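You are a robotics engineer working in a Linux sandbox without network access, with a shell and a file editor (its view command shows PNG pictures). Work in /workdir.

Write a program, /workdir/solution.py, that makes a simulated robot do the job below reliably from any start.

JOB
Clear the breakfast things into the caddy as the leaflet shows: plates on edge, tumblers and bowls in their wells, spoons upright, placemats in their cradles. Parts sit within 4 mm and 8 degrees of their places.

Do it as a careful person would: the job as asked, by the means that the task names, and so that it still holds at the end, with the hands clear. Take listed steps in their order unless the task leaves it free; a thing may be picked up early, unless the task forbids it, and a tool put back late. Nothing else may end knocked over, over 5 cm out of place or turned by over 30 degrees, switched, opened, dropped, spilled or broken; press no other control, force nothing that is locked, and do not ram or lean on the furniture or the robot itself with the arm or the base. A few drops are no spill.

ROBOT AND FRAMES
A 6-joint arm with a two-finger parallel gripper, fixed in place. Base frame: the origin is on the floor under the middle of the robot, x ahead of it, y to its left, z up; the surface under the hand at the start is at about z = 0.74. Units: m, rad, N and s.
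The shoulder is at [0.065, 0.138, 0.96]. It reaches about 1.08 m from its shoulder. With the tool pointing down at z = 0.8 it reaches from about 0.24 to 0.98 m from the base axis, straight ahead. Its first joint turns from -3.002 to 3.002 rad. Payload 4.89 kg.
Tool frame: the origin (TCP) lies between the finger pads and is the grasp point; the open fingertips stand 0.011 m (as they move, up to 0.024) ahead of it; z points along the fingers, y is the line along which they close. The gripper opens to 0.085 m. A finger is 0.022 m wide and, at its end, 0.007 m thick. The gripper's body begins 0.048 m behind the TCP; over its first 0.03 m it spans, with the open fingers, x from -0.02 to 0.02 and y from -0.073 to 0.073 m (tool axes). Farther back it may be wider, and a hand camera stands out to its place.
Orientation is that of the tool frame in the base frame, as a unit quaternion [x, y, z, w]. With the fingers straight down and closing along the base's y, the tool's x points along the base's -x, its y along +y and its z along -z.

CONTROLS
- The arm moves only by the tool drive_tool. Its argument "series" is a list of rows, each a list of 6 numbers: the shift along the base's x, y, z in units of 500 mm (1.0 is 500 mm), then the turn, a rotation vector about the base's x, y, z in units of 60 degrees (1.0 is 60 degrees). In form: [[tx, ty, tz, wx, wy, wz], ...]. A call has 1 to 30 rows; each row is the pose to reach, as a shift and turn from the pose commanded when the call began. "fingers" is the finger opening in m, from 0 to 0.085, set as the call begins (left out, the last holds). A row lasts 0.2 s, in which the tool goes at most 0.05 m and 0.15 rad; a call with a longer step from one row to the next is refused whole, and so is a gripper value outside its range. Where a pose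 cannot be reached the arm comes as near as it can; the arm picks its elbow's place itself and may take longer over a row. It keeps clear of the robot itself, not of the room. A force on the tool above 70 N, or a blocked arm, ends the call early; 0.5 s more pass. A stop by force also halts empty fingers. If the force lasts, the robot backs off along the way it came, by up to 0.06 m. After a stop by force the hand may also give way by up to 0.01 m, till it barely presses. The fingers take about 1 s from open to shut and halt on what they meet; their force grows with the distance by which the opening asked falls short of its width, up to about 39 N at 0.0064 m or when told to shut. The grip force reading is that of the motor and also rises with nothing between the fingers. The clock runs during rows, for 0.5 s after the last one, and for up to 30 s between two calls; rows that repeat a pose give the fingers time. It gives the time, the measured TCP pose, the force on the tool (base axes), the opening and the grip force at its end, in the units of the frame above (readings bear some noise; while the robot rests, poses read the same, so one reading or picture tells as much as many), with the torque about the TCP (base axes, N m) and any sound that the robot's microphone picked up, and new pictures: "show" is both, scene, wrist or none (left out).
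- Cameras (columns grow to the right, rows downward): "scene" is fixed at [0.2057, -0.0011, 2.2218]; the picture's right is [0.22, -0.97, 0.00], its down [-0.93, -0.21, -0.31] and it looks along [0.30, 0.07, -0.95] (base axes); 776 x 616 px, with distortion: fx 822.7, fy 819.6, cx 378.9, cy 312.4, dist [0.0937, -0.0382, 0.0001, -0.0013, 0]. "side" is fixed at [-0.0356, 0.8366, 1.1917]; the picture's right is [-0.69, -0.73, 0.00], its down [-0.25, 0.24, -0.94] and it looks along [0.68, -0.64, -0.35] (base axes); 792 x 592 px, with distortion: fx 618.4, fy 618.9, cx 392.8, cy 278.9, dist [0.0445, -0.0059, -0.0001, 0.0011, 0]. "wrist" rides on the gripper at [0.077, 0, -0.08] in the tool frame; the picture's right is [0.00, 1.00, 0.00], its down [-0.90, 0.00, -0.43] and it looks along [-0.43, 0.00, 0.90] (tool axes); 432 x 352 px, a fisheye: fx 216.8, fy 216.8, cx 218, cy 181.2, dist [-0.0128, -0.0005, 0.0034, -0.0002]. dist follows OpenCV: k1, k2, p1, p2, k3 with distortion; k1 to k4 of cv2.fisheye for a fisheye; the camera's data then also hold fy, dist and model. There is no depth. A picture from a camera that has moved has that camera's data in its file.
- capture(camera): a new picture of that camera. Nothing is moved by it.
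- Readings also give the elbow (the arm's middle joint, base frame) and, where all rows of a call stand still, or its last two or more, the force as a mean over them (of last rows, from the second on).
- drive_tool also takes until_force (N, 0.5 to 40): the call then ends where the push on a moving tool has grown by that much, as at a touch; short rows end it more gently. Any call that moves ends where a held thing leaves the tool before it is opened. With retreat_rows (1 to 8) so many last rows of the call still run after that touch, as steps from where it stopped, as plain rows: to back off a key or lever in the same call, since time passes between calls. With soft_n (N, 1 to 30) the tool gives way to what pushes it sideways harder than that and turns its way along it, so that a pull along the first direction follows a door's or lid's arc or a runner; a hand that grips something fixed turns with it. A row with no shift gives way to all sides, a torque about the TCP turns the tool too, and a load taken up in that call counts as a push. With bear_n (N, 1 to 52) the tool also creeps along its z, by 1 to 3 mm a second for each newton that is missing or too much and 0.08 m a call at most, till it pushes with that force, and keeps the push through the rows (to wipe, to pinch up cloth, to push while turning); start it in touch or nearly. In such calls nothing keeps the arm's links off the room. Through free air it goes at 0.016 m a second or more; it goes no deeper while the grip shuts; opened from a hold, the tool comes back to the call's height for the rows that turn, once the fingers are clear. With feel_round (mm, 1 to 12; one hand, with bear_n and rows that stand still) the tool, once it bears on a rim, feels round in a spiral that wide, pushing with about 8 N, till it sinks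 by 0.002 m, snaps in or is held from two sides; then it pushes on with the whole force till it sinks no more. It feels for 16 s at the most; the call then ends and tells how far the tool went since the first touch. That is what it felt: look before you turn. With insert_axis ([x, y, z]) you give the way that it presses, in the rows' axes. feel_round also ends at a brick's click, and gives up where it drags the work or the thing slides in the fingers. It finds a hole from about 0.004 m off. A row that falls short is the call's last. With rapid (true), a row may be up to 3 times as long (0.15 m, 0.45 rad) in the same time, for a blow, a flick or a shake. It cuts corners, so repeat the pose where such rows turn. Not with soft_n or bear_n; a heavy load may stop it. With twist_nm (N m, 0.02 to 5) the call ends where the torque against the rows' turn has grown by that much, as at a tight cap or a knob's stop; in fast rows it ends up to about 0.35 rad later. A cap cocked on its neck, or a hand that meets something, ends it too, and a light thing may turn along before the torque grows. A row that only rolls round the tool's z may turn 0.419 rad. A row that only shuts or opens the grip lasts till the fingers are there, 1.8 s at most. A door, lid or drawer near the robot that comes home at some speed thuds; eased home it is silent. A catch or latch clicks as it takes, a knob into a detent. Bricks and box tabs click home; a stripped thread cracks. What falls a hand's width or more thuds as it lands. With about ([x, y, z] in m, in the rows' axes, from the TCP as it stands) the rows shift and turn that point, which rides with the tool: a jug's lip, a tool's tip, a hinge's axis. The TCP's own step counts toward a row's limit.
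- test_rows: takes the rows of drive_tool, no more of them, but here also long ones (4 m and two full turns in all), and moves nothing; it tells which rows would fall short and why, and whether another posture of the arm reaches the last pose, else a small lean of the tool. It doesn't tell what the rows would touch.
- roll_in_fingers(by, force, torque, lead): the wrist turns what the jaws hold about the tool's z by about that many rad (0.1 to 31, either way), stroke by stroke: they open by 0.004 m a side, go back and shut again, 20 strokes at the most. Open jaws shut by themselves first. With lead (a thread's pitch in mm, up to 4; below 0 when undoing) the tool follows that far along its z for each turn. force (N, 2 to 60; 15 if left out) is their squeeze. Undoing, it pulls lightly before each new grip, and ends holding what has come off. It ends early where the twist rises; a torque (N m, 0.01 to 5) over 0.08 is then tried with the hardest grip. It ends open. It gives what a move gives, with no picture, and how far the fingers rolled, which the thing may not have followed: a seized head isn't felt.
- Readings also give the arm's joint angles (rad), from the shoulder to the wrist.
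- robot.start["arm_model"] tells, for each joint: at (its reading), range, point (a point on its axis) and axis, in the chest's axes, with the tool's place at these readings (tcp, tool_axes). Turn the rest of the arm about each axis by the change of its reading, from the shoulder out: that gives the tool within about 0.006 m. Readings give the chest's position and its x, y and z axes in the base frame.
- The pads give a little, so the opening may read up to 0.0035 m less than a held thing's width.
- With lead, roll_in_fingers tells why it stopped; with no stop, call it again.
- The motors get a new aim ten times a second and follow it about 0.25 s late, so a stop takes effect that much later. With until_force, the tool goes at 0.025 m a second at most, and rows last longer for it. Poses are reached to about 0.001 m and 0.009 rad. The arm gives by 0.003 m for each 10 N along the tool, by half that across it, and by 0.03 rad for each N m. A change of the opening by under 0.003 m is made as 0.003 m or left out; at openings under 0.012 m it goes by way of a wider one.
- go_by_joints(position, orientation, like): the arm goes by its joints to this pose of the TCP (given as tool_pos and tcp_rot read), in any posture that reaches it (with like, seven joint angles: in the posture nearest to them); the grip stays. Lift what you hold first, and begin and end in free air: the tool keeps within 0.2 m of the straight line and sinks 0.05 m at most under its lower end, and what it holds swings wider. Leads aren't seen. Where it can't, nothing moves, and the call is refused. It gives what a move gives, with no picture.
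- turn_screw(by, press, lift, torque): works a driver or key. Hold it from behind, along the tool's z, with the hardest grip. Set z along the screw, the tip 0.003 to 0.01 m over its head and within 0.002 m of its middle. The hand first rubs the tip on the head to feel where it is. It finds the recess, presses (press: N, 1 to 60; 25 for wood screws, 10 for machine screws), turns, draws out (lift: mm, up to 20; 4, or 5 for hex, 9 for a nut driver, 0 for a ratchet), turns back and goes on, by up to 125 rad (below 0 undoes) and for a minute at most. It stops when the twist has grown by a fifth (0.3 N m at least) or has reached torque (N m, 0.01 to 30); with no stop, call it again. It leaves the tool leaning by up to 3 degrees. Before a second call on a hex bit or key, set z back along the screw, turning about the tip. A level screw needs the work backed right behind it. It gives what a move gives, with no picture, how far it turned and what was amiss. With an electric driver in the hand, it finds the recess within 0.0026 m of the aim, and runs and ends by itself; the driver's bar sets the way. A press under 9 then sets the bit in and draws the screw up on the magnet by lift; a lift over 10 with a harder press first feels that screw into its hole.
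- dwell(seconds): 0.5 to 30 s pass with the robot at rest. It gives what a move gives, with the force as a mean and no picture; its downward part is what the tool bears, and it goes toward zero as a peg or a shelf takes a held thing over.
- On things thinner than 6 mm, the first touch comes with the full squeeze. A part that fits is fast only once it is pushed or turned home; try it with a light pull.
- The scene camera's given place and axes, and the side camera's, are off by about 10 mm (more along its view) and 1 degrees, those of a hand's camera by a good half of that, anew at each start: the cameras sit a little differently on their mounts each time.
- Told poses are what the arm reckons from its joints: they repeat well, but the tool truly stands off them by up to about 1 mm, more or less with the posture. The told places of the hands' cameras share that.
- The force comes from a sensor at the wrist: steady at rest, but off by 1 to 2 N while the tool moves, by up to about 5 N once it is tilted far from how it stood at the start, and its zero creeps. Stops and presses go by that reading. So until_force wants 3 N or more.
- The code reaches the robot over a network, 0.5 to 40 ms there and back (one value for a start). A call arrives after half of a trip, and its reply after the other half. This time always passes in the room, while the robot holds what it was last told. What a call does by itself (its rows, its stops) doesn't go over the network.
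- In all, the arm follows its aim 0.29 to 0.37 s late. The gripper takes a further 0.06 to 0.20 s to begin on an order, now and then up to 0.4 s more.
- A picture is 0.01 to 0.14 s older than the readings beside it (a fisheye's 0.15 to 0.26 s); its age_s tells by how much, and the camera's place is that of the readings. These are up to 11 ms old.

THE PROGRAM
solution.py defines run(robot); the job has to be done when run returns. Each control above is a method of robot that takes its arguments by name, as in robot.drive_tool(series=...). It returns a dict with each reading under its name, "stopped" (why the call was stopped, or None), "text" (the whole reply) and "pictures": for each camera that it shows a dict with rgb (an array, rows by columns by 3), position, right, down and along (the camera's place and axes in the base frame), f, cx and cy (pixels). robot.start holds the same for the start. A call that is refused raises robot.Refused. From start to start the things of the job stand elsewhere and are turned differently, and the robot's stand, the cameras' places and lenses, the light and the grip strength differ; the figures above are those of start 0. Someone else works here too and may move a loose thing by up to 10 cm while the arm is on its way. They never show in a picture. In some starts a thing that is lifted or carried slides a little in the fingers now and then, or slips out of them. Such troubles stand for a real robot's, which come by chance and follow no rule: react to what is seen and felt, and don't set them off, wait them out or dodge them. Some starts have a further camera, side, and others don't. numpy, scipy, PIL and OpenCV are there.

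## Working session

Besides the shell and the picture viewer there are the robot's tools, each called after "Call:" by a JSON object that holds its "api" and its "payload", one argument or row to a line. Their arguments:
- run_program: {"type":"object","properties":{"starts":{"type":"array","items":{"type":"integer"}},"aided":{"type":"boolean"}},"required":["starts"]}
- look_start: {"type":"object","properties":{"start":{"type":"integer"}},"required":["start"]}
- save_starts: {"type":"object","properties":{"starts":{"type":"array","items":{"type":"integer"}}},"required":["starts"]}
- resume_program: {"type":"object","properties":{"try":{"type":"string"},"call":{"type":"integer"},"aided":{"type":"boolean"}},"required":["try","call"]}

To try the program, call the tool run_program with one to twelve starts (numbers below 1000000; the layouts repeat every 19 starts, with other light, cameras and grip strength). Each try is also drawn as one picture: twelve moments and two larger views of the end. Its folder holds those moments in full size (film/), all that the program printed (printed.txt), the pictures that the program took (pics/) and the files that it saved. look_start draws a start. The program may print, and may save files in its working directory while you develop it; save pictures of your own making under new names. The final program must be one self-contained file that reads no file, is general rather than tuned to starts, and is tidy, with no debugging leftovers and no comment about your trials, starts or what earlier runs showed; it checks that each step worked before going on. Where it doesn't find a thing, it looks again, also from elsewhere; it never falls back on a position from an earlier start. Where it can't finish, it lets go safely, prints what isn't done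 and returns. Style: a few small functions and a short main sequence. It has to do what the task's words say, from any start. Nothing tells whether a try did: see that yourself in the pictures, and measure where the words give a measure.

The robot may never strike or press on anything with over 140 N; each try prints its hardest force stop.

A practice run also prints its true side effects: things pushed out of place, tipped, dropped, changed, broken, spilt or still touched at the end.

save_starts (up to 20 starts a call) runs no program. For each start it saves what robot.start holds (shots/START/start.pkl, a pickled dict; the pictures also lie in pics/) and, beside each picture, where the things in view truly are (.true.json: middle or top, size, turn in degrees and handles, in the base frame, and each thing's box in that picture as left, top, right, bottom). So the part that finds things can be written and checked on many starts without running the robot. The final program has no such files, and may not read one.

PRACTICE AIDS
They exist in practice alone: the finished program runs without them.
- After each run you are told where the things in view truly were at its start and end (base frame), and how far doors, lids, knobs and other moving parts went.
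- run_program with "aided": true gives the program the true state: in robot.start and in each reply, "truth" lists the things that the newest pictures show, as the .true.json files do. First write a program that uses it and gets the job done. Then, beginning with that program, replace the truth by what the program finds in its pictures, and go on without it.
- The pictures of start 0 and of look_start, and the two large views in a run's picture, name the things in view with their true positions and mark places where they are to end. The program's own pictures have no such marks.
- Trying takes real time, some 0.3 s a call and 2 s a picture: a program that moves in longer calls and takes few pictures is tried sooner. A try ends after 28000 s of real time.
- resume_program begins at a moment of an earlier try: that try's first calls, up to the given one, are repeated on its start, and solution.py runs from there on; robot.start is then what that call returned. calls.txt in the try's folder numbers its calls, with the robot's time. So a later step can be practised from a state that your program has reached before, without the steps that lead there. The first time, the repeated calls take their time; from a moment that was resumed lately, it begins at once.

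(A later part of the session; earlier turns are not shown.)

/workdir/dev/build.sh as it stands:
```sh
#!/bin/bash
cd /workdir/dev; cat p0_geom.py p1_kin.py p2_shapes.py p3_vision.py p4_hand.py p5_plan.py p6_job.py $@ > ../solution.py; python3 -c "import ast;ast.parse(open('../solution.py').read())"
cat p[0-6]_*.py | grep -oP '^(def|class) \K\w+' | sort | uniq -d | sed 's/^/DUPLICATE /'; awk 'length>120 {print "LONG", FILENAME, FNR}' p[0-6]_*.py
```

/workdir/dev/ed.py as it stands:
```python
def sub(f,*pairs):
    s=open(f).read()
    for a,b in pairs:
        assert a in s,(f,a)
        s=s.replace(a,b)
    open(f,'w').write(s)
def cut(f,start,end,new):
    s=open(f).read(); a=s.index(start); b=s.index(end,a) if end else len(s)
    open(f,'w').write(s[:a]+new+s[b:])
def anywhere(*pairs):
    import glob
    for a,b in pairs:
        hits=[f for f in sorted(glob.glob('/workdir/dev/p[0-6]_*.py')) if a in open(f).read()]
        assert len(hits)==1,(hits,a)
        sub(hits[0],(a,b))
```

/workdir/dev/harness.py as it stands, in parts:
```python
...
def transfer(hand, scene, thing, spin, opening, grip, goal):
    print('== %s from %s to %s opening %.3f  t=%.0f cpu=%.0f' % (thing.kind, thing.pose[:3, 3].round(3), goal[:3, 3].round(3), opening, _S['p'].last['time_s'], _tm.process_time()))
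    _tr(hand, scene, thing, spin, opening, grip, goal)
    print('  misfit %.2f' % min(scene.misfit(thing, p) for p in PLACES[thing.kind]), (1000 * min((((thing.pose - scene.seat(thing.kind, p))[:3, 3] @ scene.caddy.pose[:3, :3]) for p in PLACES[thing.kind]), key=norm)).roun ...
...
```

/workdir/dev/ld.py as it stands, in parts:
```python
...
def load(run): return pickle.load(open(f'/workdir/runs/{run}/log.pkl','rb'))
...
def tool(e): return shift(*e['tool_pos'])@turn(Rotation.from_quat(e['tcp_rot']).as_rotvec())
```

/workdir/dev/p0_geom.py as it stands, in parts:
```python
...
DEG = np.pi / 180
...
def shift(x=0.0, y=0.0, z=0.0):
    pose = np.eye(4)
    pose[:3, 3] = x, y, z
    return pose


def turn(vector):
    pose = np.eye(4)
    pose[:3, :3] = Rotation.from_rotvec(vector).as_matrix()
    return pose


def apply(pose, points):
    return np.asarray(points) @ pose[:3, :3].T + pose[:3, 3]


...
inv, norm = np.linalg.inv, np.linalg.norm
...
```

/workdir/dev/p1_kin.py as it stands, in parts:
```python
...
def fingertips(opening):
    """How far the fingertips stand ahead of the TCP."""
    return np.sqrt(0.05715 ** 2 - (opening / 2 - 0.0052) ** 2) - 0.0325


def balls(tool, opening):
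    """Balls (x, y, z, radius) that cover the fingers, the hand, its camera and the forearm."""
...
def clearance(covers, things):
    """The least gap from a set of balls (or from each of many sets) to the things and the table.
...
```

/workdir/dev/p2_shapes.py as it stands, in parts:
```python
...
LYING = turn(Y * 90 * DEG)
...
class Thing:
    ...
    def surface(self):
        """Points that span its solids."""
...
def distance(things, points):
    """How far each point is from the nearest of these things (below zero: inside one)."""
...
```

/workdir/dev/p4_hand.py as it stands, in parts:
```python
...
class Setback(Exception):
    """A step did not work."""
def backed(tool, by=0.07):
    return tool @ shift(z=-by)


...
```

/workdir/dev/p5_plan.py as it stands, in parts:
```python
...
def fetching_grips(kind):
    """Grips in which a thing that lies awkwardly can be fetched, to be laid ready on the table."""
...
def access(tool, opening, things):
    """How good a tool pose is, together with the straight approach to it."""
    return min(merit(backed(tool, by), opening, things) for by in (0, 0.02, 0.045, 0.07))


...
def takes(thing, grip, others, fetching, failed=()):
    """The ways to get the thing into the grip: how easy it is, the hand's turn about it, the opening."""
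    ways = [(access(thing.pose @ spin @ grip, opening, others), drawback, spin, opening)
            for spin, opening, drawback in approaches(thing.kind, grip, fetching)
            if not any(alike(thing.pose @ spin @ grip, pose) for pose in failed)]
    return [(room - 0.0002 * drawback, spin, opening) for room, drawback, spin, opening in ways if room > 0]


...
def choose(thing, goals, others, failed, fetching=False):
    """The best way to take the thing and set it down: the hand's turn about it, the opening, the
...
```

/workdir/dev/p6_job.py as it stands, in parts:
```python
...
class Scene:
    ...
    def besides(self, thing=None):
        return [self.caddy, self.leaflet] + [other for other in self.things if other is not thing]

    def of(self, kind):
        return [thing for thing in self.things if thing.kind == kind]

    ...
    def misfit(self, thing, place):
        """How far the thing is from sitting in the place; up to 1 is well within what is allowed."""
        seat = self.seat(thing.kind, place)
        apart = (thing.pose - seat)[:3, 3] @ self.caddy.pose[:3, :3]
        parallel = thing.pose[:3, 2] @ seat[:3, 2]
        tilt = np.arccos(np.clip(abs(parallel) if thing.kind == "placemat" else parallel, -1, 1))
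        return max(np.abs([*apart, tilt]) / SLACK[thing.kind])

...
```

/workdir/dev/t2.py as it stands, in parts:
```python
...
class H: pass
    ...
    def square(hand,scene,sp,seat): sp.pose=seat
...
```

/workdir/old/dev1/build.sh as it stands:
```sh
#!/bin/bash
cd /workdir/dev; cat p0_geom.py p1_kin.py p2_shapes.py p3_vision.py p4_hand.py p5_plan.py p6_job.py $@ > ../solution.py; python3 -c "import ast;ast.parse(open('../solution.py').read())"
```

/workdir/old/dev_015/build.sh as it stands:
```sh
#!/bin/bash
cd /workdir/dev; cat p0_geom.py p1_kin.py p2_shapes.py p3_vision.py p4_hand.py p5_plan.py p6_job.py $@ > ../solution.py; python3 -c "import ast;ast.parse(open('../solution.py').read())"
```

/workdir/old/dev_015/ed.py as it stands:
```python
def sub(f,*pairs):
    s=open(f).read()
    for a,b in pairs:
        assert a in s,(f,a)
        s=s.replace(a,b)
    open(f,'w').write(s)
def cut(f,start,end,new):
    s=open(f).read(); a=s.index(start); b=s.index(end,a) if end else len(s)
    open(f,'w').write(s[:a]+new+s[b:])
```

```bash
cd /workdir/dev; ./build.sh; cd ../runs; for r in 058_start17 058_start5; do echo $r; grep -n -E "^== spoon|^Look|^Not|feel short.*grasp|cand spoon" $r/trace.txt | cut -c1-220; done
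```

```text
058_start17
23:  cand spoon 0.93(0.88 s2.8 [0.825 0.297 0.746] t89) 0.78(0.73 s4.0 [ 0.8   -0.312  0.746] t89) 0.69(0.64 s4.0 [ 0.798 -0.251  0.746] t89) 0.61(0.66 s2.0 [0.796 0.243 0.745] t90) 0.35(0.30 s2.3 [0.838 0.337 0.746] t89
130:== spoon from [0.825 0.297 0.746] to [0.738 0.099 0.758] opening 0.022  t=408 cpu=57
142:Looking again: the spoon may not be where it was put
155:  cand spoon 0.84(0.89 s3.8 [0.737 0.099 0.756] t89) 0.84(0.89 s3.8 [0.737 0.099 0.756] t89) 0.64(0.69 s4.0 [0.68  0.12  0.756] t90) 0.63(0.68 s4.0 [0.68  0.12  0.756] t90) 0.61(0.56 s2.4 [ 0.801 -0.309  0.746] t89)
156:== spoon from [0.737 0.099 0.756] to [0.63  0.24  0.746] opening 0.022  t=482 cpu=78
160:  feel short 2.3 grasp
170:== spoon from [ 0.8   -0.312  0.746] to [ 0.78  -0.3    0.746] opening 0.022  t=538 cpu=93
181:== spoon from [ 0.78  -0.301  0.746] to [0.749 0.055 0.824] opening 0.022  t=588 cpu=95
194:== spoon from [0.631 0.241 0.746] to [0.67  0.04  0.824] opening 0.022  t=659 cpu=97
058_start5
23:  cand spoon 0.81(0.76 s4.0 [ 0.774 -0.204  0.746] t89) 0.75(0.82 s1.3 [0.788 0.438 0.746] t89) 0.66(0.61 s4.0 [ 0.779 -0.143  0.746] t89) 0.53(0.48 s1.7 [0.819 0.384 0.746] t89) 0.29(0.24 s3.9 [ 0.786 -0.251  0.746] 
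128:== spoon from [0.788 0.438 0.746] to [0.571 0.242 0.757] opening 0.022  t=406 cpu=57
139:Looking again: the spoon may not be where it was put
153:  cand spoon 0.85(0.90 s3.9 [0.568 0.243 0.757] t89) 0.85(0.90 s3.9 [0.568 0.243 0.757] t89) 0.70(0.65 s2.3 [ 0.773 -0.201  0.746] t89) 0.64(0.69 s4.0 [0.532 0.194 0.757] t90) 0.64(0.59 s2.4 [ 0.779 -0.142  0.746] t8
154:== spoon from [0.568 0.243 0.757] to [0.48  0.36  0.746] opening 0.020  t=484 cpu=76
158:  feel short 6.9 grasp
159:Looking again: the fingers did not get hold of the spoon
174:== spoon from [0.568 0.243 0.757] to [0.48  0.36  0.746] opening 0.020  t=550 cpu=85
178:  feel short 4.5 grasp
180:Looking again: stopped in row 3: the held thing left the tool; the commanded pose is now the measured one
194:  cand spoon 0.85(0.90 s3.9 [0.568 0.244 0.758] t89) 0.84(0.89 s3.9 [0.568 0.244 0.758] t89) 0.70(0.65 s2.3 [ 0.773 -0.203  0.746] t89) 0.65(0.70 s4.0 [0.531 0.195 0.757] t90) 0.65(0.70 s4.0 [0.531 0.195 0.757] t91)
195:== spoon from [0.568 0.244 0.758] to [0.48  0.36  0.746] opening 0.020  t=612 cpu=102
199:  feel short 5.0 grasp
201:Looking again: stopped in row 4: the held thing left the tool; the commanded pose is now the measured one
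215:  cand spoon 0.85(0.90 s3.9 [0.568 0.244 0.757] t89) 0.85(0.90 s3.9 [0.568 0.244 0.757] t89) 0.72(0.67 s2.3 [ 0.773 -0.2    0.746] t89) 0.64(0.59 s2.4 [ 0.78  -0.141  0.746] t89) 0.64(0.69 s4.0 [0.531 0.195 0.757] t9
216:== spoon from [0.568 0.244 0.757] to [0.48  0.36  0.746] opening 0.020  t=683 cpu=117
220:  feel short 5.8 grasp
221:Looking again: the fingers did not get hold of the spoon
236:== spoon from [0.567 0.244 0.757] to [0.48  0.36  0.746] opening 0.020  t=748 cpu=126
240:  feel short 4.6 grasp
242:Looking again: stopped in row 4: the held thing left the tool; the commanded pose is now the measured one
256:  cand spoon 0.86(0.91 s3.9 [0.567 0.245 0.758] t89) 0.86(0.91 s3.9 [0.567 0.245 0.758] t89) 0.70(0.65 s2.3 [ 0.773 -0.2    0.746] t89) 0.64(0.69 s4.0 [0.53  0.195 0.757] t90) 0.64(0.69 s4.0 [0.53  0.195 0.757] t90)
257:== spoon from [0.567 0.245 0.758] to [0.48  0.36  0.746] opening 0.020  t=810 cpu=142
261:  feel short 5.0 grasp
262:Looking again: the fingers did not get hold of the spoon
277:== spoon from [0.567 0.245 0.758] to [0.48  0.36  0.746] opening 0.028  t=876 cpu=150
281:  feel short 19.8 grasp
282:Looking again: the fingers did not get hold of the spoon
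297:== spoon from [0.567 0.245 0.758] to [0.48  0.36  0.746] opening 0.020  t=934 cpu=159
307:== spoon from [0.479 0.36  0.746] to [0.614 0.246 0.824] opening 0.022  t=980 cpu=160
317:== spoon from [ 0.774 -0.204  0.746] to [0.615 0.166 0.824] opening 0.022  t=1022 cpu=162
```

```bash
cd /workdir/dev; sed -n 154,306p ../runs/058_start5/trace.txt | grep -E "^==|pic .* grasp|fit grasp|call [0-9]+\]|feel|Look" | cut -c1-200; cat > /tmp/a.py <<'E'
exec(open('/workdir/dev/ld.py').read())
for run in ('058_start5','058_start17'):
  L=load(run)
  for i,e in enumerate(L):
    if e['by']!='grasp': continue
    th=[Thing(*k) for k in e['known']]; C=th[0].pose
    sp=[t for t in th if t.kind=='spoon' and 0.755<t.pose[2,3]<0.76]
    if not sp: continue
    sp=sp[0]; T=backed(tool(e),-0.07)
    if norm((T-sp.pose)[:3,3])>.08: continue
    loc=inv(sp.pose@inv(LYING))@T
    tr=[1000*apply(inv(C),t['centre']) for t in e['truth'] if 'spoon' in t['name']]
    o=[t for t in th if t is not sp]
    tips=1000*apply(inv(C)@T,[(x,y,fingertips(e['width'])) for x in (-.011,.011) for y in (-e['width']/2-.007,e['width']/2+.007)])
    print(i,'w %.3f'%e['width'],'spoon',(1000*apply(inv(C),sp.pose[:3,3])).round(1),tr[:1],'z',loc[:3,2],'y',loc[:3,1],'merit %.4f'%access(T,e['width'],o)); print('    tips',tips.round(0).tolist())
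E
python3 /tmp/a.py
```

```text
== spoon from [0.568 0.243 0.757] to [0.48  0.36  0.746] opening 0.020  t=484 cpu=76
    [pic 58 call 219 grasp]
  fit grasp spoon n1 share 0.93 sight 0.90 moved [ 0.6  1.1 -0. ] 0.4deg err [-0.8 -1.3  0.7]
    [call 221] stopped in row 19: the force on the tool changed by as much as was ask F=[0.5, 0.1, -0.2] w=0.0195
  feel short 6.9 grasp
Looking again: the fingers did not get hold of the spoon
== spoon from [0.568 0.243 0.757] to [0.48  0.36  0.746] opening 0.020  t=550 cpu=85
    [pic 65 call 242 grasp]
  fit grasp spoon n1 share 0.96 sight 0.92 moved [-0.1  0.4 -0. ] 0.1deg err [-0.1 -0.6  0.7]
    [call 244] stopped in row 19: the force on the tool changed by as much as was ask F=[-0.4, 2.4, 0.6] w=0.0205
  feel short 4.5 grasp
    [call 247] stopped in row 3: the held thing left the tool; the commanded pose is  F=[0.0, 2.1, -0.7] w=0.0
Looking again: stopped in row 3: the held thing left the tool; the commanded pose is now the measured one
== spoon from [0.568 0.244 0.758] to [0.48  0.36  0.746] opening 0.020  t=612 cpu=102
    [pic 72 call 268 grasp]
  fit grasp spoon n1 share 0.83 sight 0.90 moved [ 2.5  2.2 -0. ] 1.4deg err [-3.6 -2.8  0.4]
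    [call 270] stopped in row 19: the force on the tool changed by as much as was ask F=[0.3, -2.5, -0.8] w=0.0205
  feel short 5.0 grasp
    [call 273] stopped in row 4: the held thing left the tool; the commanded pose is  F=[1.3, -2.6, -1.2] w=0.0
Looking again: stopped in row 4: the held thing left the tool; the commanded pose is now the measured one
== spoon from [0.568 0.244 0.757] to [0.48  0.36  0.746] opening 0.020  t=683 cpu=117
    [pic 79 call 294 grasp]
  fit grasp spoon n1 share 0.86 sight 0.90 moved [ 2.4  2.5 -0. ] 0.9deg err [-2.9 -2.8  0.7]
    [call 296] stopped in row 19: the force on the tool changed by as much as was ask F=[0.7, -2.2, 0.0] w=0.0205
  feel short 5.8 grasp
Looking again: the fingers did not get hold of the spoon
== spoon from [0.567 0.244 0.757] to [0.48  0.36  0.746] opening 0.020  t=748 cpu=126
    [pic 86 call 318 grasp]
  fit grasp spoon n1 share 0.96 sight 0.92 moved [-0.   0.4 -0. ] 0.1deg err [-0.4 -0.7  0.7]
    [call 320] stopped in row 19: the force on the tool changed by as much as was ask F=[-0.5, 2.0, 0.9] w=0.0205
  feel short 4.6 grasp
    [call 323] stopped in row 4: the held thing left the tool; the commanded pose is  F=[0.0, 2.3, -0.3] w=0.0
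Looking again: stopped in row 4: the held thing left the tool; the commanded pose is now the measured one
== spoon from [0.567 0.245 0.758] to [0.48  0.36  0.746] opening 0.020  t=810 cpu=142
    [pic 93 call 344 grasp]
  fit grasp spoon n1 share 0.58 sight 0.90 moved [ 2.2  5.  -0. ] 0.6deg err [-2.2 -5.5  0.1]
    [call 346] stopped in row 19: the force on the tool changed by as much as was ask F=[1.4, -5.0, -0.3] w=0.0201
  feel short 5.0 grasp
Looking again: the fingers did not get hold of the spoon
== spoon from [0.567 0.245 0.758] to [0.48  0.36  0.746] opening 0.028  t=876 cpu=150
    [pic 100 call 368 grasp]
  fit grasp spoon n1 share 0.90 sight 0.67 moved [ 0.2 -0.2 -0. ] 0.8deg err [-0.6 -0.6  0.1]
    [call 370] stopped in row 15: the force on the tool changed by as much as was ask F=[-1.7, 1.8, -0.3] w=0.0271
  feel short 19.8 grasp
Looking again: the fingers did not get hold of the spoon
== spoon from [0.567 0.245 0.758] to [0.48  0.36  0.746] opening 0.020  t=934 cpu=159
    [pic 107 call 392 grasp]
  fit grasp spoon n1 share 0.89 sight 0.67 moved [0.1 1.9 0. ] 1.1deg err [-0.4 -2.6  0.1]
58 w 0.019 spoon [-122.8  -40.1   17.3] [array([-122.71,  -40.27,   18.  ])] z [ 0.   -0.17 -0.98] y [ 0.    0.98 -0.17] merit 0.0086
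    tips [[-120.0, -27.0, 19.0], [-139.0, -53.0, 11.0], [-102.0, -40.0, 18.0], [-122.0, -66.0, 11.0]]
65 w 0.021 spoon [-122.9  -40.1   17.3] [array([-122.72,  -40.31,   18.  ])] z [-0.34 -0.16 -0.93] y [ 0.01  0.98 -0.17] merit 0.0081
    tips [[-112.0, -31.0, 19.0], [-133.0, -58.0, 11.0], [-97.0, -45.0, 26.0], [-117.0, -72.0, 18.0]]
72 w 0.021 spoon [-123.2  -40.1   17.6] [array([-122.67,  -41.18,   18.  ])] z [ 0.34 -0.16 -0.93] y [ 0.    0.99 -0.17] merit -0.0000
    tips [[-125.0, -24.0, 27.0], [-146.0, -50.0, 18.0], [-108.0, -35.0, 19.0], [-128.0, -61.0, 11.0]]
79 w 0.021 spoon [-123.4  -39.5   17.3] [array([-123.09,  -40.08,   18.  ])] z [ 0.34 -0.16 -0.93] y [ 0.    0.99 -0.17] merit 0.0084
    tips [[-126.0, -24.0, 26.0], [-146.0, -51.0, 18.0], [-108.0, -35.0, 18.0], [-128.0, -62.0, 10.0]]
86 w 0.021 spoon [-123.1  -40.    17.3] [array([-122.81,  -40.42,   18.  ])] z [-0.34 -0.16 -0.93] y [ 0.    0.98 -0.17] merit -0.0000
    tips [[-113.0, -31.0, 19.0], [-133.0, -58.0, 11.0], [-97.0, -45.0, 26.0], [-117.0, -72.0, 18.0]]
93 w 0.021 spoon [-123.3  -40.    17.9] [array([-122.77,  -39.93,   18.  ])] z [ 0.64 -0.14 -0.75] y [ 0.    0.98 -0.17] merit 0.0083
    tips [[-127.0, -24.0, 34.0], [-148.0, -51.0, 25.0], [-112.0, -31.0, 20.0], [-132.0, -58.0, 11.0]]
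100 w 0.027 spoon [-123.5  -40.3   17.9] [array([-122.67,  -40.6 ,   18.  ])] z [-0.32 -0.09 -0.94] y [-0.26  0.97 -0.01] merit -0.0002
    tips [[-72.0, -56.0, 15.0], [-87.0, -94.0, 11.0], [-53.0, -64.0, 22.0], [-68.0, -102.0, 19.0]]
107 w 0.020 spoon [-123.3  -40.    17.9] [array([-122.69,  -40.32,   18.  ])] z [-0.34  0.17 -0.92] y [-0.    0.98  0.18] merit 0.0096
    tips [[-66.0, -57.0, 14.0], [-87.0, -84.0, 17.0], [-49.0, -69.0, 21.0], [-70.0, -96.0, 24.0]]
58 w 0.022 spoon [-121.3  -37.6   15.9] [array([-122.01,  -36.97,   18.  ])] z [-0.35  0.   -0.94] y [0. 1. 0.] merit -0.0001
    tips [[-63.0, -51.0, 10.0], [-82.0, -82.0, 9.0], [-46.0, -62.0, 18.0], [-65.0, -93.0, 17.0]]
```

```bash
cd /workdir/dev; cat > sfall3.py <<'E'
exec(open('ld.py').read())
K=pickle.load(open('sfall2.pkl','rb')); res=[]
C,L,p=pickle.load(open('s169.pkl','rb'))
K=[k for k in K if k[2][2,3]>0.75 and Thing('spoon',k[2]).surface()[:,2].min()>0 and distance([Thing(*k[1][0])],np.array(apply(k[2],np.linspace(-.072*Z,.072*Z,60)))).min()>0.003][:70]
e=load('058_start5')[58]; K.insert(0,(5,[k for k in e['known'] if not(k[0]=='spoon' and k[1][2,3]>.75)],[k[1] for k in e['known'] if k[0]=='spoon' and k[1][2,3]>.75][0]))
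for i,(s,th,p) in enumerate(K):
    th=[Thing(*t) for t in th]; sp=Thing('spoon',p)
    o=[(t[0]-0.0002*d,t[1],t[2],g) for g,d in fetching_grips('spoon') for t in takes(sp,g,th,True)]
    if not o: res.append(-1); continue
    _,spin,op,g=max(o,key=lambda o:o[0]); T=p@spin@g
    room=min(clearance(balls(backed(shift(z=.008)@T,b),op),th) for b in (0,.01,.02))
    res.append(1000*room)
    if i==0: print('case',1000*room,apply(g,.012*Z),g[:3,2],op)
res=np.array(res); print(len(res),'none',(res==-1).sum(),'<2',((res>-1)&(res<2)).sum(),'<3',((res>-1)&(res<3)).sum(),'<4',((res>-1)&(res<4)).sum(),np.median(res))
E
python3 sfall3.py; cat > /tmp/e.py <<'E'
exec(open('/workdir/dev/ed.py').read())
anywhere(("roll ** 2 / 4 - 2000 * along)","roll ** 2 / 4 - 200 * along)"),
("""    ways = [(access(thing.pose @ spin @ grip, opening, others), drawback, spin, opening)
""","""    lift = shift(z=0 if thing.resting else 0.004)  # the fingers may go right down to what it lies on
    ways = [(access(lift @ thing.pose @ spin @ grip, opening, others), drawback, spin, opening)
"""))
E
python3 /tmp/e.py; python3 sfall3.py
```

```text
case 2.793083003368103 [-0.01  0.   -0.01] [ 0.98 -0.17 -0.  ] 0.02
71 none 1 <2 3 <3 7 <4 7 9.39314341983589
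Still running in the background as job /tmp/bash_jobs.1000/423e9c109da0 (pid 6450).
```

```bash
cat /tmp/bash_jobs.1000/423e9c109da0/stdout /tmp/bash_jobs.1000/423e9c109da0/stderr
```

```text
case 2.793083003368103 [-0.01  0.   -0.01] [ 0.98 -0.17 -0.  ] 0.02
71 none 1 <2 3 <3 7 <4 7 9.39314341983589
case 1.8832244279957344 [-0.01 -0.   -0.06] [ 0.93  0.16 -0.34] 0.022
71 none 1 <2 3 <3 5 <4 6 9.39314341983589
```

```bash
cd /workdir/dev; cat drop.py; cat > gtest3.py <<'E'


_fill, _done = fill, []
_SPOTS = [(-0.1214, -0.037, 149.5), (-0.11, -0.0475, 173.7), (-0.07, -0.105, -10), (-0.06, -0.05, 20)]
def fill(hand, scene, kind, place, allowed):
    if kind == "spoon" and len(_done) < 2 and scene.misfit(min(scene.of(kind), key=lambda t: scene.misfit(t, place)), place) > 5 and all(t.resting or t.aspect == "standing" for t in scene.of(kind)) and not any(p is place for p in _done):
        rng = np.random.default_rng(int(1e7 * abs(hand.mount[0])))
        x, y, a = _SPOTS[0 if not _done else rng.integers(1, 4)]
        goal = scene.caddy.pose @ shift(x, y, 0.018) @ turn(Z * a * DEG) @ LYING
        _done.append(place)
        for thing in sorted([t for t in scene.of(kind) if t.resting], key=lambda t: norm((t.pose - goal)[:2, 3])):
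            plan = choose(thing, [goal], scene.besides(thing), [], True)
            if plan:
                print("Not: laying at", x, y, a)
                transfer(hand, scene, thing, *plan)
                scene.things.remove(thing)
                raise Setback("test: laid in the cradle")
        print("Not laid")
    return _fill(hand, scene, kind, place, allowed)
E
./build.sh gtest3.py harness.py
```

```text
_DROP=('tumbler','bowl'); _TIMES=1; _ABOVE=0.02
```

Call:
{"api": "run_program", "payload": {
  "starts": [5,2,14],
  "aided": true
}}

```text
start 5: the program ran to its end; ended at 876 s after 351 calls; force stops 0; side effects: none; picture: runs/059_start5/film.png
truly, at the start (base frame, m): clearing caddy middle [0.608, 0.12, 0.784], turned -90.0 degrees; breakfast plate middle [0.491, 0.422, 0.75], turned -7.0 degrees; steel curry bowl middle [0.852, 0.259, 0.759], turned 87.0 degrees; steel tumbler middle [0.692, 0.423, 0.782], turned -82.0 degrees; breakfast spoon middle [0.788, 0.44, 0.746], turned 119.0 degrees; rolled placemat middle [0.548, 0.598, 0.757], turned 3.0 degrees; breakfast plate middle [0.525, -0.185, 0.75], turned -20.0 degrees; steel curry bowl middle [0.692, -0.142, 0.759], turned -94.0 degrees; steel tumbler middle [0.692, -0.24, 0.782], turned -69.0 degrees; breakfast spoon middle [0.774, -0.204, 0.746], turned -95.0 degrees; rolled placemat middle [0.575, -0.349, 0.757], turned -1.0 degrees
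truly, at the end (base frame, m): clearing caddy middle [0.608, 0.12, 0.784], turned -90.0 degrees; breakfast plate middle [0.717, 0.206, 0.841], turned 79.0 degrees; steel curry bowl middle [0.623, 0.062, 0.771], turned 115.0 degrees; steel tumbler middle [0.702, 0.061, 0.794], turned -80.0 degrees; breakfast spoon middle [0.615, 0.244, 0.824], turned 10.0 degrees; rolled placemat middle [0.502, 0.12, 0.769], turned 90.0 degrees; breakfast plate middle [0.685, 0.206, 0.841], turned -94.0 degrees; steel curry bowl middle [0.625, -0.017, 0.771], turned -90.0 degrees; steel tumbler middle [0.701, -0.015, 0.794], turned -64.0 degrees; breakfast spoon middle [0.616, 0.165, 0.824], turned 2.0 degrees; rolled placemat middle [0.556, 0.12, 0.77], turned 90.0 degrees; leaflet middle [0.931, -0.026, 0.873], turned -86.0 degrees
Not: laying at -0.1214 -0.037 149.5 x1
Looking again: test: laid in the cradle x1
Not: laying at -0.06 -0.05 20 x1
Looking again: the spoon did not go in x1

start 2: the program ran to its end; ended at 1064 s after 462 calls; force stops 0; side effects: none; picture: runs/059_start2/film.png
truly, at the start (base frame, m): clearing caddy middle [0.635, 0.035, 0.784], turned -89.0 degrees; breakfast plate middle [0.572, 0.329, 0.75], turned -90.0 degrees; steel curry bowl middle [0.914, 0.113, 0.759], turned 147.0 degrees; steel tumbler middle [0.877, 0.294, 0.782], turned -168.0 degrees; breakfast spoon middle [0.753, 0.343, 0.746], turned 112.0 degrees; rolled placemat middle [0.73, 0.512, 0.757], turned 6.0 degrees; breakfast plate middle [0.575, -0.285, 0.75], turned -20.0 degrees; steel curry bowl middle [0.735, -0.235, 0.759], turned -90.0 degrees; steel tumbler middle [0.744, -0.356, 0.782], turned -87.0 degrees; breakfast spoon middle [0.821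, -0.201, 0.746], turned -75.0 degrees; rolled placemat middle [0.653, -0.433, 0.757], turned 0.0 degrees
truly, at the end (base frame, m): clearing caddy middle [0.635, 0.035, 0.784], turned -89.0 degrees; breakfast plate middle [0.743, 0.123, 0.841], turned -90.0 degrees; steel curry bowl middle [0.652, -0.021, 0.771], turned 155.0 degrees; steel tumbler middle [0.731, -0.021, 0.794], turned -160.0 degrees; breakfast spoon middle [0.64, 0.159, 0.824], turned 10.0 degrees; rolled placemat middle [0.53, 0.033, 0.769], turned 92.0 degrees; breakfast plate middle [0.711, 0.121, 0.841], turned -87.0 degrees; steel curry bowl middle [0.654, -0.101, 0.771], turned -87.0 degrees; steel tumbler middle [0.732, -0.098, 0.794], turned -86.0 degrees; breakfast spoon middle [0.642, 0.08, 0.824], turned 6.0 degrees; rolled placemat middle [0.582, 0.035, 0.769], turned 91.0 degrees
Looking again: the fingers did not get hold of the tumbler x1
Not: laying at -0.1214 -0.037 149.5 x1
Looking again: test: laid in the cradle x2
Looking again: stopped in row 6: the held thing left the tool; the commanded pose is now the measured one x1
Not: laying at -0.07 -0.105 -10 x1
Looking again: stopped in row 14: the held thing left the tool; the commanded pose is now the measured one x1

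start 14: the program ran to its end; ended at 864 s after 366 calls; force stops 0; side effects: none; picture: runs/059_start14/film.png
truly, at the start (base frame, m): clearing caddy middle [0.658, 0.07, 0.784], turned -90.0 degrees; breakfast plate middle [0.557, 0.36, 0.75], turned 90.0 degrees; steel curry bowl middle [0.713, 0.348, 0.759], turned -85.0 degrees; steel tumbler middle [0.903, 0.305, 0.782], turned -118.0 degrees; breakfast spoon middle [0.805, 0.378, 0.746], turned 79.0 degrees; rolled placemat middle [0.663, 0.556, 0.757], turned 0.0 degrees; breakfast plate middle [0.575, -0.235, 0.75], turned -20.0 degrees; steel curry bowl middle [0.735, -0.185, 0.759], turned -90.0 degrees; steel tumbler middle [0.753, -0.293, 0.782], turned -89.0 degrees; breakfast spoon middle [0.825, -0.261, 0.746], turned -88.0 degrees; rolled placemat middle [0.61, -0.408, 0.757], turned 1.0 degrees; leaflet middle [0.98, 0.014, 0.873], turned -94.0 degrees
truly, at the end (base frame, m): clearing caddy middle [0.658, 0.07, 0.784], turned -90.0 degrees; breakfast plate middle [0.767, 0.155, 0.841], turned 88.0 degrees; steel curry bowl middle [0.674, 0.012, 0.771], turned -87.0 degrees; steel tumbler middle [0.752, 0.013, 0.794], turned -111.0 degrees; breakfast spoon middle [0.664, 0.194, 0.824], turned 9.0 degrees; rolled placemat middle [0.552, 0.069, 0.769], turned -90.0 degrees; breakfast plate middle [0.735, 0.154, 0.841], turned 82.0 degrees; steel curry bowl middle [0.674, -0.067, 0.771], turned -86.0 degrees; steel tumbler middle [0.752, -0.066, 0.794], turned -89.0 degrees; breakfast spoon middle [0.667, 0.115, 0.824], turned 5.0 degrees; rolled placemat middle [0.604, 0.07, 0.769], turned 90.0 degrees; leaflet middle [0.98, 0.014, 0.873], turned -94.0 degrees
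Not: laying at -0.1214 -0.037 149.5 x1
Looking again: test: laid in the cradle x2
Not: laying at -0.06 -0.05 20 x1
```

```bash
cd /workdir/dev; ./build.sh; cd ../runs; for r in 059_start2; do echo $r; grep -n -E "^== |^Look|^Not|feel short.*grasp|left the" $r/trace.txt | cut -c1-200; done; grep -n -B8 -A3 "did not get hold of the tumbler" 059_start2/trace.txt | cut -c1-200
```

```text
059_start2
26:== plate from [0.572 0.329 0.75 ] to [0.739 0.123 0.842] opening 0.016  t=46 cpu=43
46:== plate from [ 0.574 -0.285  0.75 ] to [0.707 0.122 0.842] opening 0.016  t=152 cpu=47
78:== tumbler from [0.876 0.293 0.783] to [ 0.73  -0.02   0.794] opening 0.078  t=283 cpu=55
83:Looking again: the fingers did not get hold of the tumbler
97:== tumbler from [0.843 0.217 0.782] to [ 0.73  -0.02   0.794] opening 0.078  t=332 cpu=68
109:== tumbler from [ 0.743 -0.356  0.783] to [ 0.732 -0.098  0.794] opening 0.078  t=377 cpu=71
125:== bowl from [0.913 0.113 0.759] to [ 0.652 -0.021  0.771] opening 0.085  t=415 cpu=74
138:== bowl from [ 0.734 -0.234  0.759] to [ 0.654 -0.1    0.771] opening 0.085  t=454 cpu=77
150:Not: laying at -0.1214 -0.037 149.5
151:== spoon from [0.754 0.342 0.746] to [0.595 0.156 0.758] opening 0.022  t=487 cpu=84
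163:Looking again: test: laid in the cradle
177:== spoon from [0.597 0.157 0.757] to [0.57  0.3   0.746] opening 0.022  t=565 cpu=106
182:    [call 269] stopped in row 6: the held thing left the tool; the commanded pose is  F=[0.5, 0.8, 0.7] w=0.0
183:Looking again: stopped in row 6: the held thing left the tool; the commanded pose is now the measured one
198:== spoon from [0.585 0.18  0.781] to [0.639 0.16  0.824] opening 0.022  t=639 cpu=117
213:Not: laying at -0.07 -0.105 -10
214:== spoon from [ 0.821 -0.201  0.746] to [0.529 0.103 0.758] opening 0.022  t=713 cpu=125
226:Looking again: test: laid in the cradle
241:== spoon from [0.53  0.102 0.757] to [0.641 0.08  0.824] opening 0.022  t=795 cpu=137
246:    [call 361] stopped in row 14: the held thing left the tool; the commanded pose is F=[1.7, 0.9, 1.1] w=0.0
247:Looking again: stopped in row 14: the held thing left the tool; the commanded pose is now the measured one
262:== spoon from [0.564 0.074 0.757] to [0.641 0.08  0.824] opening 0.022  t=860 cpu=149
275:== placemat from [ 0.653 -0.433  0.757] to [0.581 0.034 0.769] opening 0.055  t=937 cpu=151
287:== placemat from [0.729 0.512 0.757] to [0.529 0.033 0.769] opening 0.055  t=982 cpu=155
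75-    [pic 34 call 130 tour]
76-    [pic 35 call 132 tour]
77-  gauged [array([ 1.2,  0.4, -0. ]), array([-0.1,  0.7, -0. ])]
78-== tumbler from [0.876 0.293 0.783] to [ 0.73  -0.02   0.794] opening 0.078  t=283 cpu=55
79-    [pic 36 call 136 grasp]
80-  fit grasp tumbler n1 share 1.00 sight 1.00 moved [0.3 0.7 0. ] 0.2deg err [ 1.2 -0.  -0.5]
81-  fit check bowl n1 share 1.00 sight 0.67 moved [0.8 1.2 0. ] 0.1deg err [ 1.1 -0.9 -0. ]
82-  fit check spoon n1 share 0.86 sight 1.00 moved [0.2 0.5 0. ] 0.1deg err [-0.1  0.6  0. ]
83:Looking again: the fingers did not get hold of the tumbler
84-    [pic 37 call 145 tour]
85-    [pic 38 call 147 tour]
86-    [pic 39 call 149 tour]
```

```bash
cd /workdir/dev; sed -n '177,183p;241,247p' ../runs/059_start2/trace.txt | cut -c1-200; sed -n '262,270p;354,362p' ../runs/059_start2/calls.txt; cat > /tmp/a.py <<'E'
exec(open('/workdir/dev/ld.py').read())
import sys
for run in sys.argv[1:]:
  L=load(run)
  for i,e in enumerate(L):
    if e['by']!='grasp': continue
    th=[Thing(*k) for k in e['known']]; C=th[0].pose; T=backed(tool(e),-0.07)
    sp=[t for t in th if t.kind=='spoon' and 0.755<t.pose[2,3]<0.8 and norm((T-t.pose)[:3,3])<.08]
    if not sp: continue
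    sp=sp[0]
    loc=inv(sp.pose@inv(LYING))@T
    tr=sorted([1000*(t['centre']-sp.pose[:3,3]) for t in e['truth'] if 'spoon' in t['name']],key=norm)
    tips=1000*apply(inv(C)@T,[(x,y,fingertips(e['width'])) for x in (-.011,.011) for y in (-e['width']/2-.007,e['width']/2+.007)])
    print(run,i,e['n'],'w %.3f'%e['width'],'spoon',(1000*apply(inv(C),sp.pose[:3,3])).round(1),tr[:1],'z',loc[:3,2],'y',loc[:3,1],'at',(1000*apply(loc,.012*Z)).round()); print('    tips',tips.round(0).tolist())
E
python3 /tmp/a.py 059_start2 059_start5 059_start14; grep -l "left the tool" ../runs/*_start2/printed.txt; ls -d ../runs/*_start2
```

```text
== spoon from [0.597 0.157 0.757] to [0.57  0.3   0.746] opening 0.022  t=565 cpu=106
    [pic 69 call 263 grasp]
  fit grasp spoon n1 share 0.80 sight 0.89 moved [1.  1.2 0. ] 0.6deg err [-1.  -0.7  0.5]
    [pic 70 call 268 check_grip]
  fit check_grip spoon n1 share 0.89 sight 0.35 moved [-1.3 -0.5  0. ] 0.1deg err [ 1.3  0.7 -0.1]
    [call 269] stopped in row 6: the held thing left the tool; the commanded pose is  F=[0.5, 0.8, 0.7] w=0.0
Looking again: stopped in row 6: the held thing left the tool; the commanded pose is now the measured one
== spoon from [0.53  0.102 0.757] to [0.641 0.08  0.824] opening 0.022  t=795 cpu=137
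    [pic 93 call 355 grasp]
  fit grasp spoon n1 share 0.95 sight 0.93 moved [-0.  -0.8  0. ] 0.1deg err [0.3 0.4 0.8]
    [pic 94 call 360 check_grip]
  fit check_grip spoon n1 share 0.93 sight 0.59 moved [ 0.7 -1.1 -0.1] 0.2deg err [-0.8  0.2  0.6]
    [call 361] stopped in row 14: the held thing left the tool; the commanded pose is F=[1.7, 0.9, 1.1] w=0.0
Looking again: stopped in row 14: the held thing left the tool; the commanded pose is now the measured one
262 592.4 s drive_tool
263 592.4 s capture
264 593.5 s drive_tool
265 597.9 s drive_tool
266 599.8 s drive_tool
267 602.4 s drive_tool
268 602.4 s capture
269 605.6 s drive_tool
270 607.1 s drive_tool
354 815.0 s drive_tool
355 815.0 s capture
356 816.1 s drive_tool
357 820.6 s drive_tool
358 822.4 s drive_tool
359 825.0 s drive_tool
360 825.0 s capture
361 829.7 s drive_tool
362 831.1 s drive_tool
059_start2 69 263 w 0.021 spoon [-121.9  -35.5   17.5] [array([-0.04,  0.45,  0.55])] z [-0.34  0.   -0.94] y [ 0.  1. -0.] at [-61.  -0.  10.]
    tips [[-65.0, -48.0, 11.0], [-83.0, -78.0, 13.0], [-47.0, -58.0, 19.0], [-65.0, -88.0, 20.0]]
059_start2 77 290 w 0.022 spoon [-146.3  -46.8   41.2] [array([-0.16, -0.22,  0.78])] z [-0.64  0.   -0.77] y [0. 1. 0.] at [-4. -0. 12.]
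    tips [[-134.0, -32.0, 38.0], [-152.0, -64.0, 36.0], [-119.0, -42.0, 51.0], [-137.0, -73.0, 49.0]]
059_start2 93 355 w 0.022 spoon [ -68.7 -103.8   17.2] [array([ 0.3 , -0.37,  0.82])] z [-0.64 -0.   -0.77] y [ 0.    1.   -0.01] at [-4. -0. 11.]
    tips [[-76.0, -122.0, 13.0], [-69.0, -86.0, 11.0], [-92.0, -117.0, 28.0], [-85.0, -82.0, 25.0]]
059_start2 101 382 w 0.021 spoon [-40.2 -70.   16.7] [array([ 0.  , -0.33,  1.29])] z [-0.64  0.   -0.77] y [ 0.  1. -0.] at [-4.  0. 11.]
    tips [[-31.0, -85.0, 10.0], [-55.0, -59.0, 13.0], [-43.0, -97.0, 24.0], [-67.0, -71.0, 27.0]]
059_start5 52 185 w 0.022 spoon [-121.7  -35.9   17.5] [array([-0.16,  0.06,  0.55])] z [-0.34  0.   -0.94] y [-0.    1.    0.01] at [-63.   0.  10.]
    tips [[-64.0, -49.0, 12.0], [-82.0, -81.0, 12.0], [-46.0, -60.0, 19.0], [-64.0, -91.0, 19.0]]
059_start14 52 185 w 0.022 spoon [-121.2  -37.5   16.8] [array([-0.97,  0.47,  1.2 ])] z [-0.35 -0.01 -0.94] y [-0.01  1.   -0.  ] at [-63.  -0.  11.]
    tips [[-63.0, -51.0, 11.0], [-81.0, -81.0, 12.0], [-45.0, -61.0, 19.0], [-63.0, -92.0, 19.0]]
059_start14 72 268 w 0.022 spoon [-59.2 -49.   16.4] [array([-0.28,  0.72,  1.56])] z [ 0.  0. -1.] y [0. 1. 0.] at [-6.  0.  7.]
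    tips [[-48.0, -64.0, 12.0], [-60.0, -30.0, 11.0], [-69.0, -72.0, 11.0], [-81.0, -38.0, 11.0]]
../runs/059_start2/printed.txt
../runs/004_start2
../runs/008_start2
../runs/059_start2
```

```bash
cd /workdir/dev; cat all2.sh; cat t2.py; head -20 plan042.txt; cat mix.py | head -60
```

```text
#!/bin/bash
cd /workdir/dev
(OMP_NUM_THREADS=1 ROUTE=1 timeout 560 python3 t2.py 0 1 2 3 4 5 6 7 8 9 > /tmp/b1.txt 2>&1 &  OMP_NUM_THREADS=1 ROUTE=1 timeout 560 python3 t2.py 10 11 12 13 14 15 16 17 18 > /tmp/b2.txt 2>&1; wait); cat /tmp/b1.txt /tmp/b2.txt
exec(open('/workdir/dev/ld.py').read())
import sys
def desc(plan,t):
    spin,op,grip,goal=plan; T=t.pose@spin@grip
    if t.kind=='spoon':
        g=LYING@grip; return 'l%d r%d s%d'%(np.degrees(np.arcsin(g[0,2]/np.hypot(g[0,2],g[2,2]))),np.degrees(np.arcsin(g[2,1])),np.degrees(norm(rotvec(spin))))
    return 'l%d'%round(np.degrees(np.arccos(np.clip(-T[2,2],-1,1))))+('n' if op<WIDE[t.kind] else '')
class H: pass
def check_rack(*a): return True
for s in map(int,sys.argv[1:]):
    caddy,leaf,things=layout(s); o=f'{s}: '; hand=H(); hand.area=footprint(things+[caddy,leaf]); T0=time.time()
    sc=Scene(caddy,leaf); sc.things=things
    def transfer(hand,scene,t,spin,op,grip,goal):
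        global o
        oth=scene.besides(t); g=min(clearance(balls(backed(t.pose@spin@grip,b),op),oth) for b in (0,.02,.045,.07)); g2=clearance(balls(shift(z=.005)@goal@grip,NARROW[t.kind]),oth)
        fetch=goal[2,3]<TABLE+RESTING[t.kind][2,3]+.002
        o+=' %s%s[%s%s]'%('F' if fetch else '',t.kind[:2] if t.kind!='placemat' else 'ma',desc((spin,op,grip,goal),t),' g%d/%d'%(min(g,.099)*1000,min(g2,.099)*1000) if min(g,g2)<.006 else '')
        if os.environ.get('ROUTE'):
            ld=Thing(t.kind,inv(grip)); p=route(shift(z=.011)@t.pose@spin@grip,shift(z=HOVER[t.kind])@goal@grip,WIDTH[t.kind],oth,ld,hand.area)
            if p is None: o+='NOROUTE'
        t.pose=goal@PLATE_LEAN if t.kind=='plate' else goal
    def square(hand,scene,sp,seat): sp.pose=seat
    fetch_awkward(hand,sc); o+=' |'
    for kind,pl in sc.unfilled(1):
        for _ in range(4):
            if fill(hand,sc,kind,pl,1): break
    print(o,'UNFILLED' if sc.unfilled(1) else '','%.0fs'%(time.time()-T0),flush=True)
0:  | pl[l22] pl[l22] tu[l0] tu[l0] bo[l24] bo[l0] sp[l-39 r0 s0] Fsp[l20 r0 s0] sp[l-39 r0 s0] ma[l15 g44/5] ma[l0 g45/5]  32s
1:  | pl[l22] pl[l22] tu[l0] tu[l0] bo[l0] bo[l0] Fsp[l0 r0 s0] sp[l-39 r0 s0] sp[l-39 r0 s0] ma[l15 g44/5] ma[l0 g45/5]  38s
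2:  | pl[l22] pl[l22] tu[l0] tu[l0] bo[l0] bo[l0] sp[l-39 r0 s0] Fsp[l0 r0 s0] sp[l-39 r0 s0] ma[l15 g44/5] ma[l0 g45/5]  38s
3:  Fsp[l-21 r21 s0] | pl[l22] pl[l22] tu[l0] tu[l0] bo[l0] bo[l0] sp[l-39 r0 s0] Fsp[l0 r-10 s0] sp[l-39 r0 s0] ma[l15 g44/5] ma[l15 g44/5]  40s
4:  Fsp[l20 r-9 s0] | pl[l22] pl[l22] tu[l15] tu[l0] bo[l12] bo[l0] sp[l-39 r0 s0] sp[l-39 r0 s0] ma[l15 g44/5] ma[l0 g45/5]  33s
5:  | pl[l22] pl[l22] tu[l0] tu[l0] bo[l0] bo[l0] sp[l-39 r0 s0] sp[l-39 r0 s0] ma[l15 g44/5] ma[l0 g45/5]  29s
6:  | pl[l22] pl[l22] tu[l30] tu[l0] bo[l0] bo[l0] Fsp[l0 r0 s0] sp[l-39 r0 s0] Fsp[l0 r0 s0] sp[l-39 r0 s0] ma[l15 g44/5] ma[l0 g45/5]  37s
7:  | pl[l22] pl[l22] tu[l0] tu[l0] bo[l0] bo[l0] Fsp[l-19 r0 s0] sp[l-39 r0 s0] sp[l-39 r0 s0] ma[l15 g44/5] ma[l0 g45/5]  35s
8:  | pl[l22] pl[l22] tu[l0] tu[l0] bo[l0] bo[l0] sp[l-39 r0 s0] sp[l-39 r0 s0] ma[l15 g44/5] ma[l0 g45/5]  28s
9:  | pl[l22] pl[l22] tu[l0] tu[l0] bo[l0] bo[l0] sp[l-39 r0 s0] sp[l-39 r0 s0 g3/20] ma[l15 g44/5] ma[l0 g45/5]  28s
10:  | pl[l22] pl[l22] tu[l15] tu[l0] bo[l0] bo[l0] sp[l-39 r0 s0] sp[l-39 r0 s0] ma[l15 g44/5] ma[l0 g45/5]  29s
11:  | pl[l22] pl[l22] tu[l0] tu[l0] bo[l0] bo[l0] Fsp[l0 r10 s0] sp[l-39 r0 s0] sp[l-39 r0 s0] ma[l15 g44/5] ma[l0 g45/5]  40s
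12:  | pl[l22] pl[l22] tu[l0] tu[l0] bo[l0] bo[l0] Fsp[l0 r0 s0] sp[l-39 r0 s0] Fsp[l0 r0 s0] sp[l-39 r0 s0] ma[l15 g44/5] ma[l0 g45/5]  42s
13:  Fbo[l12] | pl[l22] pl[l22] tu[l0] tu[l0] bo[l0] bo[l0] Fsp[l-52 r0 s14] sp[l-39 r0 s0] Fsp[l0 r10 s0] sp[l-39 r0 s0] ma[l15 g44/5] ma[l15 g44/5]  51s
14:  | pl[l22] pl[l22] tu[l15] tu[l0] bo[l0] bo[l0] Fsp[l0 r0 s0] sp[l-39 r0 s0] Fsp[l0 r0 s0] sp[l-39 r0 s0] ma[l15 g44/5] ma[l0 g45/5]  43s
15:  | pl[l22] pl[l22] tu[l0] tu[l0] bo[l0] bo[l0] Fsp[l0 r0 s0] sp[l-39 r0 s0] Fsp[l0 r10 s0] sp[l-39 r0 s0] ma[l15 g44/5] ma[l0 g45/5]  39s
16:  | pl[l22] pl[l22] tu[l0] tu[l0] bo[l0] bo[l0] Fsp[l0 r0 s0] sp[l-39 r0 s0] sp[l-39 r0 s0] ma[l15 g44/5] ma[l0 g45/5]  35s
17:  | pl[l22] pl[l22] tu[l0] tu[l0] bo[l0] bo[l0] Fsp[l0 r0 s0] sp[l-39 r0 s0] Fsp[l0 r0 s0] sp[l-39 r0 s0] ma[l15 g44/5] ma[l0 g45/5]  43s
18:  | pl[l22] pl[l22] tu[l0] tu[l0] bo[l0] bo[l0] Fsp[l0 r0 s0] sp[l-39 r0 s0] sp[l-39 r0 s0] ma[l15 g44/5] ma[l0 g45/5]  35s
import sys
src=open('/workdir/dev/t2.py').read()
head,body=src.split("for s in map(int,sys.argv[1:]):")
exec(head)
real=layout; LS=[real(s) for s in range(19)]
def gap(t,others): return min(distance(others,t.surface()).min(),min(distance([t],o.surface()).min() for o in others))
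def layout(s):
    rng=np.random.default_rng(s); c,l,_=LS[rng.integers(19)]
    j=shift(*rng.normal(0,.008,2)); caddy,leaf=Thing('caddy',j@c.pose),Thing('leaflet',j@l.pose); things=[]
    for k in rng.permutation(10):
        for _ in range(150):
            t=LS[rng.integers(19)][2][k]; p=t.pose.copy(); xy=p[:2,3]+rng.normal(0,.012,2)
            p=turn(Z*rng.normal(0,.12))@p; p[:2,3]=xy; t=Thing(t.kind,p)
            if gap(t,[caddy,leaf]+things)>MIN and norm(xy)<RMAX: break
        else: return layout(s+1000)
        things.append(t)
    return caddy,leaf,things
MIN=min(gap(t,[c]+[o for o in T if o is not t]) for c,l,T in LS for t in T); RMAX=max(norm(t.pose[:2,3]) for c,l,T in LS for t in T)
if __name__=='__main__':
    if len(sys.argv)==1:
        print(MIN,RMAX,sorted(round(1000*min(gap(t,[c]+[o for o in T if o is not t]) for t in T)) for c,l,T in LS),sorted(round(1000*min(gap(t,[l]) for t in T)) for c,l,T in LS))
        for k in range(5): print(LS[0][2][k].kind,sorted(round(1000*max(norm(T[k].pose[:2,3]),norm(T[k+5].pose[:2,3]))) for c,l,T in LS))
    exec("for s in map(int,sys.argv[1:]):"+body)
```

```bash
cd /workdir/dev; python3 - <<'E'
exec(open('/workdir/dev/ed.py').read())
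sub('t2.py',("return 'l%d r%d s%d'%(","return 'a%d l%d r%d s%d'%(1000*apply(grip,.012*Z)[2],"),
("    return 'l%d'%round(","    return ('@%d,%d '%(1000*grip[2,3],1000*grip[0,3]) if t.kind=='placemat' else '')+'l%d'%round("),
("    def square(hand,scene,sp,seat): sp.pose=seat\n","    def square(hand,scene,sp,seat): sp.pose=seat\n    trundle=square\n"))
E
sed -i 's/timeout 560/timeout 1500/g' all2.sh; ./all2.sh > plan060.txt; sed -e 's/pl\[l22\] //g; s/sp\[a-[0-9] l-39 r0 s0\]/sp/g' plan060.txt
```

```text
0:  | tu[l0] tu[l0] bo[l24] bo[l0] sp Fsp[a-1 l20 r0 s0] sp ma[@16,-11 l15 g44/5] ma[@20,-12 l0 g45/5]  42s
1:  | tu[l0] tu[l0] bo[l0] bo[l0] Fsp[a-57 l0 r0 s0] sp sp ma[@16,-11 l15 g44/5] ma[@20,-12 l0 g45/5]  48s
2:  | tu[l0] tu[l0] bo[l0] bo[l0] sp Fsp[a-5 l0 r0 s0] sp ma[@16,-11 l15 g44/5] ma[@20,-12 l0 g45/5]  56s
3:  Fsp[a-7 l-21 r21 s0] | tu[l0] tu[l0] bo[l0] bo[l0] sp Fsp[a-5 l0 r-10 s0] sp ma[@16,-11 l15 g44/5] ma[@16,-11 l15 g44/5]  45s
4:  Fsp[a-54 l20 r-9 s0] | tu[l15] tu[l0] bo[l12] bo[l0] sp sp ma[@16,-11 l15 g44/5] ma[@20,-12 l0 g45/5]  42s
5:  | tu[l0] tu[l0] bo[l0] bo[l0] sp sp ma[@16,-11 l15 g44/5] ma[@20,-12 l0 g45/5]  37s
6:  | tu[l30] tu[l0] bo[l0] bo[l0] Fsp[a-5 l0 r0 s0] sp Fsp[a-5 l0 r0 s0] sp ma[@16,-11 l15 g44/5] ma[@20,-12 l0 g45/5]  57s
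7:  | tu[l0] tu[l0] bo[l0] bo[l0] Fsp[a-10 l-19 r0 s0] sp sp ma[@16,-11 l15 g44/5] ma[@20,-12 l0 g45/5]  50s
8:  | tu[l0] tu[l0] bo[l0] bo[l0] sp sp ma[@16,-11 l15 g44/5] ma[@20,-12 l0 g45/5]  36s
9:  | tu[l0] tu[l0] bo[l0] bo[l0] sp sp[a-4 l-39 r0 s0 g3/20] ma[@16,-11 l15 g44/5] ma[@20,-12 l0 g45/5]  36s
10:  | tu[l15] tu[l0] bo[l0] bo[l0] sp sp ma[@16,-11 l15 g44/5] ma[@20,-12 l0 g45/5]  36s
11:  | tu[l0] tu[l0] bo[l0] bo[l0] Fsp[a-57 l0 r0 s0] sp sp ma[@16,-11 l15 g44/5] ma[@20,-12 l0 g45/5]  58s
12:  | tu[l0] tu[l0] bo[l0] bo[l0] Fsp[a-5 l0 r0 s0] sp Fsp[a-5 l0 r0 s0] sp ma[@16,-11 l15 g44/5] ma[@20,-12 l0 g45/5]  64s
13:  Fbo[l12] Fsp[a-35 l-20 r-9 s0] | tu[l0] tu[l0] bo[l0] bo[l0] sp Fsp[a-5 l0 r10 s0] sp ma[@16,-11 l15 g44/5] ma[@16,-11 l15 g44/5]  67s
14:  | tu[l15] tu[l0] bo[l0] bo[l0] Fsp[a-5 l0 r0 s0] sp Fsp[a-5 l0 r0 s0] sp ma[@16,-11 l15 g44/5] ma[@20,-12 l0 g45/5]  67s
15:  | tu[l0] tu[l0] bo[l0] bo[l0] Fsp[a-5 l0 r0 s0] sp Fsp[a-5 l0 r10 s0] sp ma[@16,-11 l15 g44/5] ma[@20,-12 l0 g45/5]  59s
16:  | tu[l0] tu[l0] bo[l0] bo[l0] Fsp[a-32 l0 r0 s0] sp sp ma[@16,-11 l15 g44/5] ma[@20,-12 l0 g45/5]  50s
17:  | tu[l0] tu[l0] bo[l0] bo[l0] Fsp[a-5 l0 r0 s0] sp Fsp[a-5 l0 r0 s0] sp ma[@16,-11 l15 g44/5] ma[@20,-12 l0 g45/5]  67s
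18:  | tu[l0] tu[l0] bo[l0] bo[l0] Fsp[a-5 l0 r0 s0] sp sp ma[@16,-11 l15 g44/5] ma[@20,-12 l0 g45/5]  51s
```

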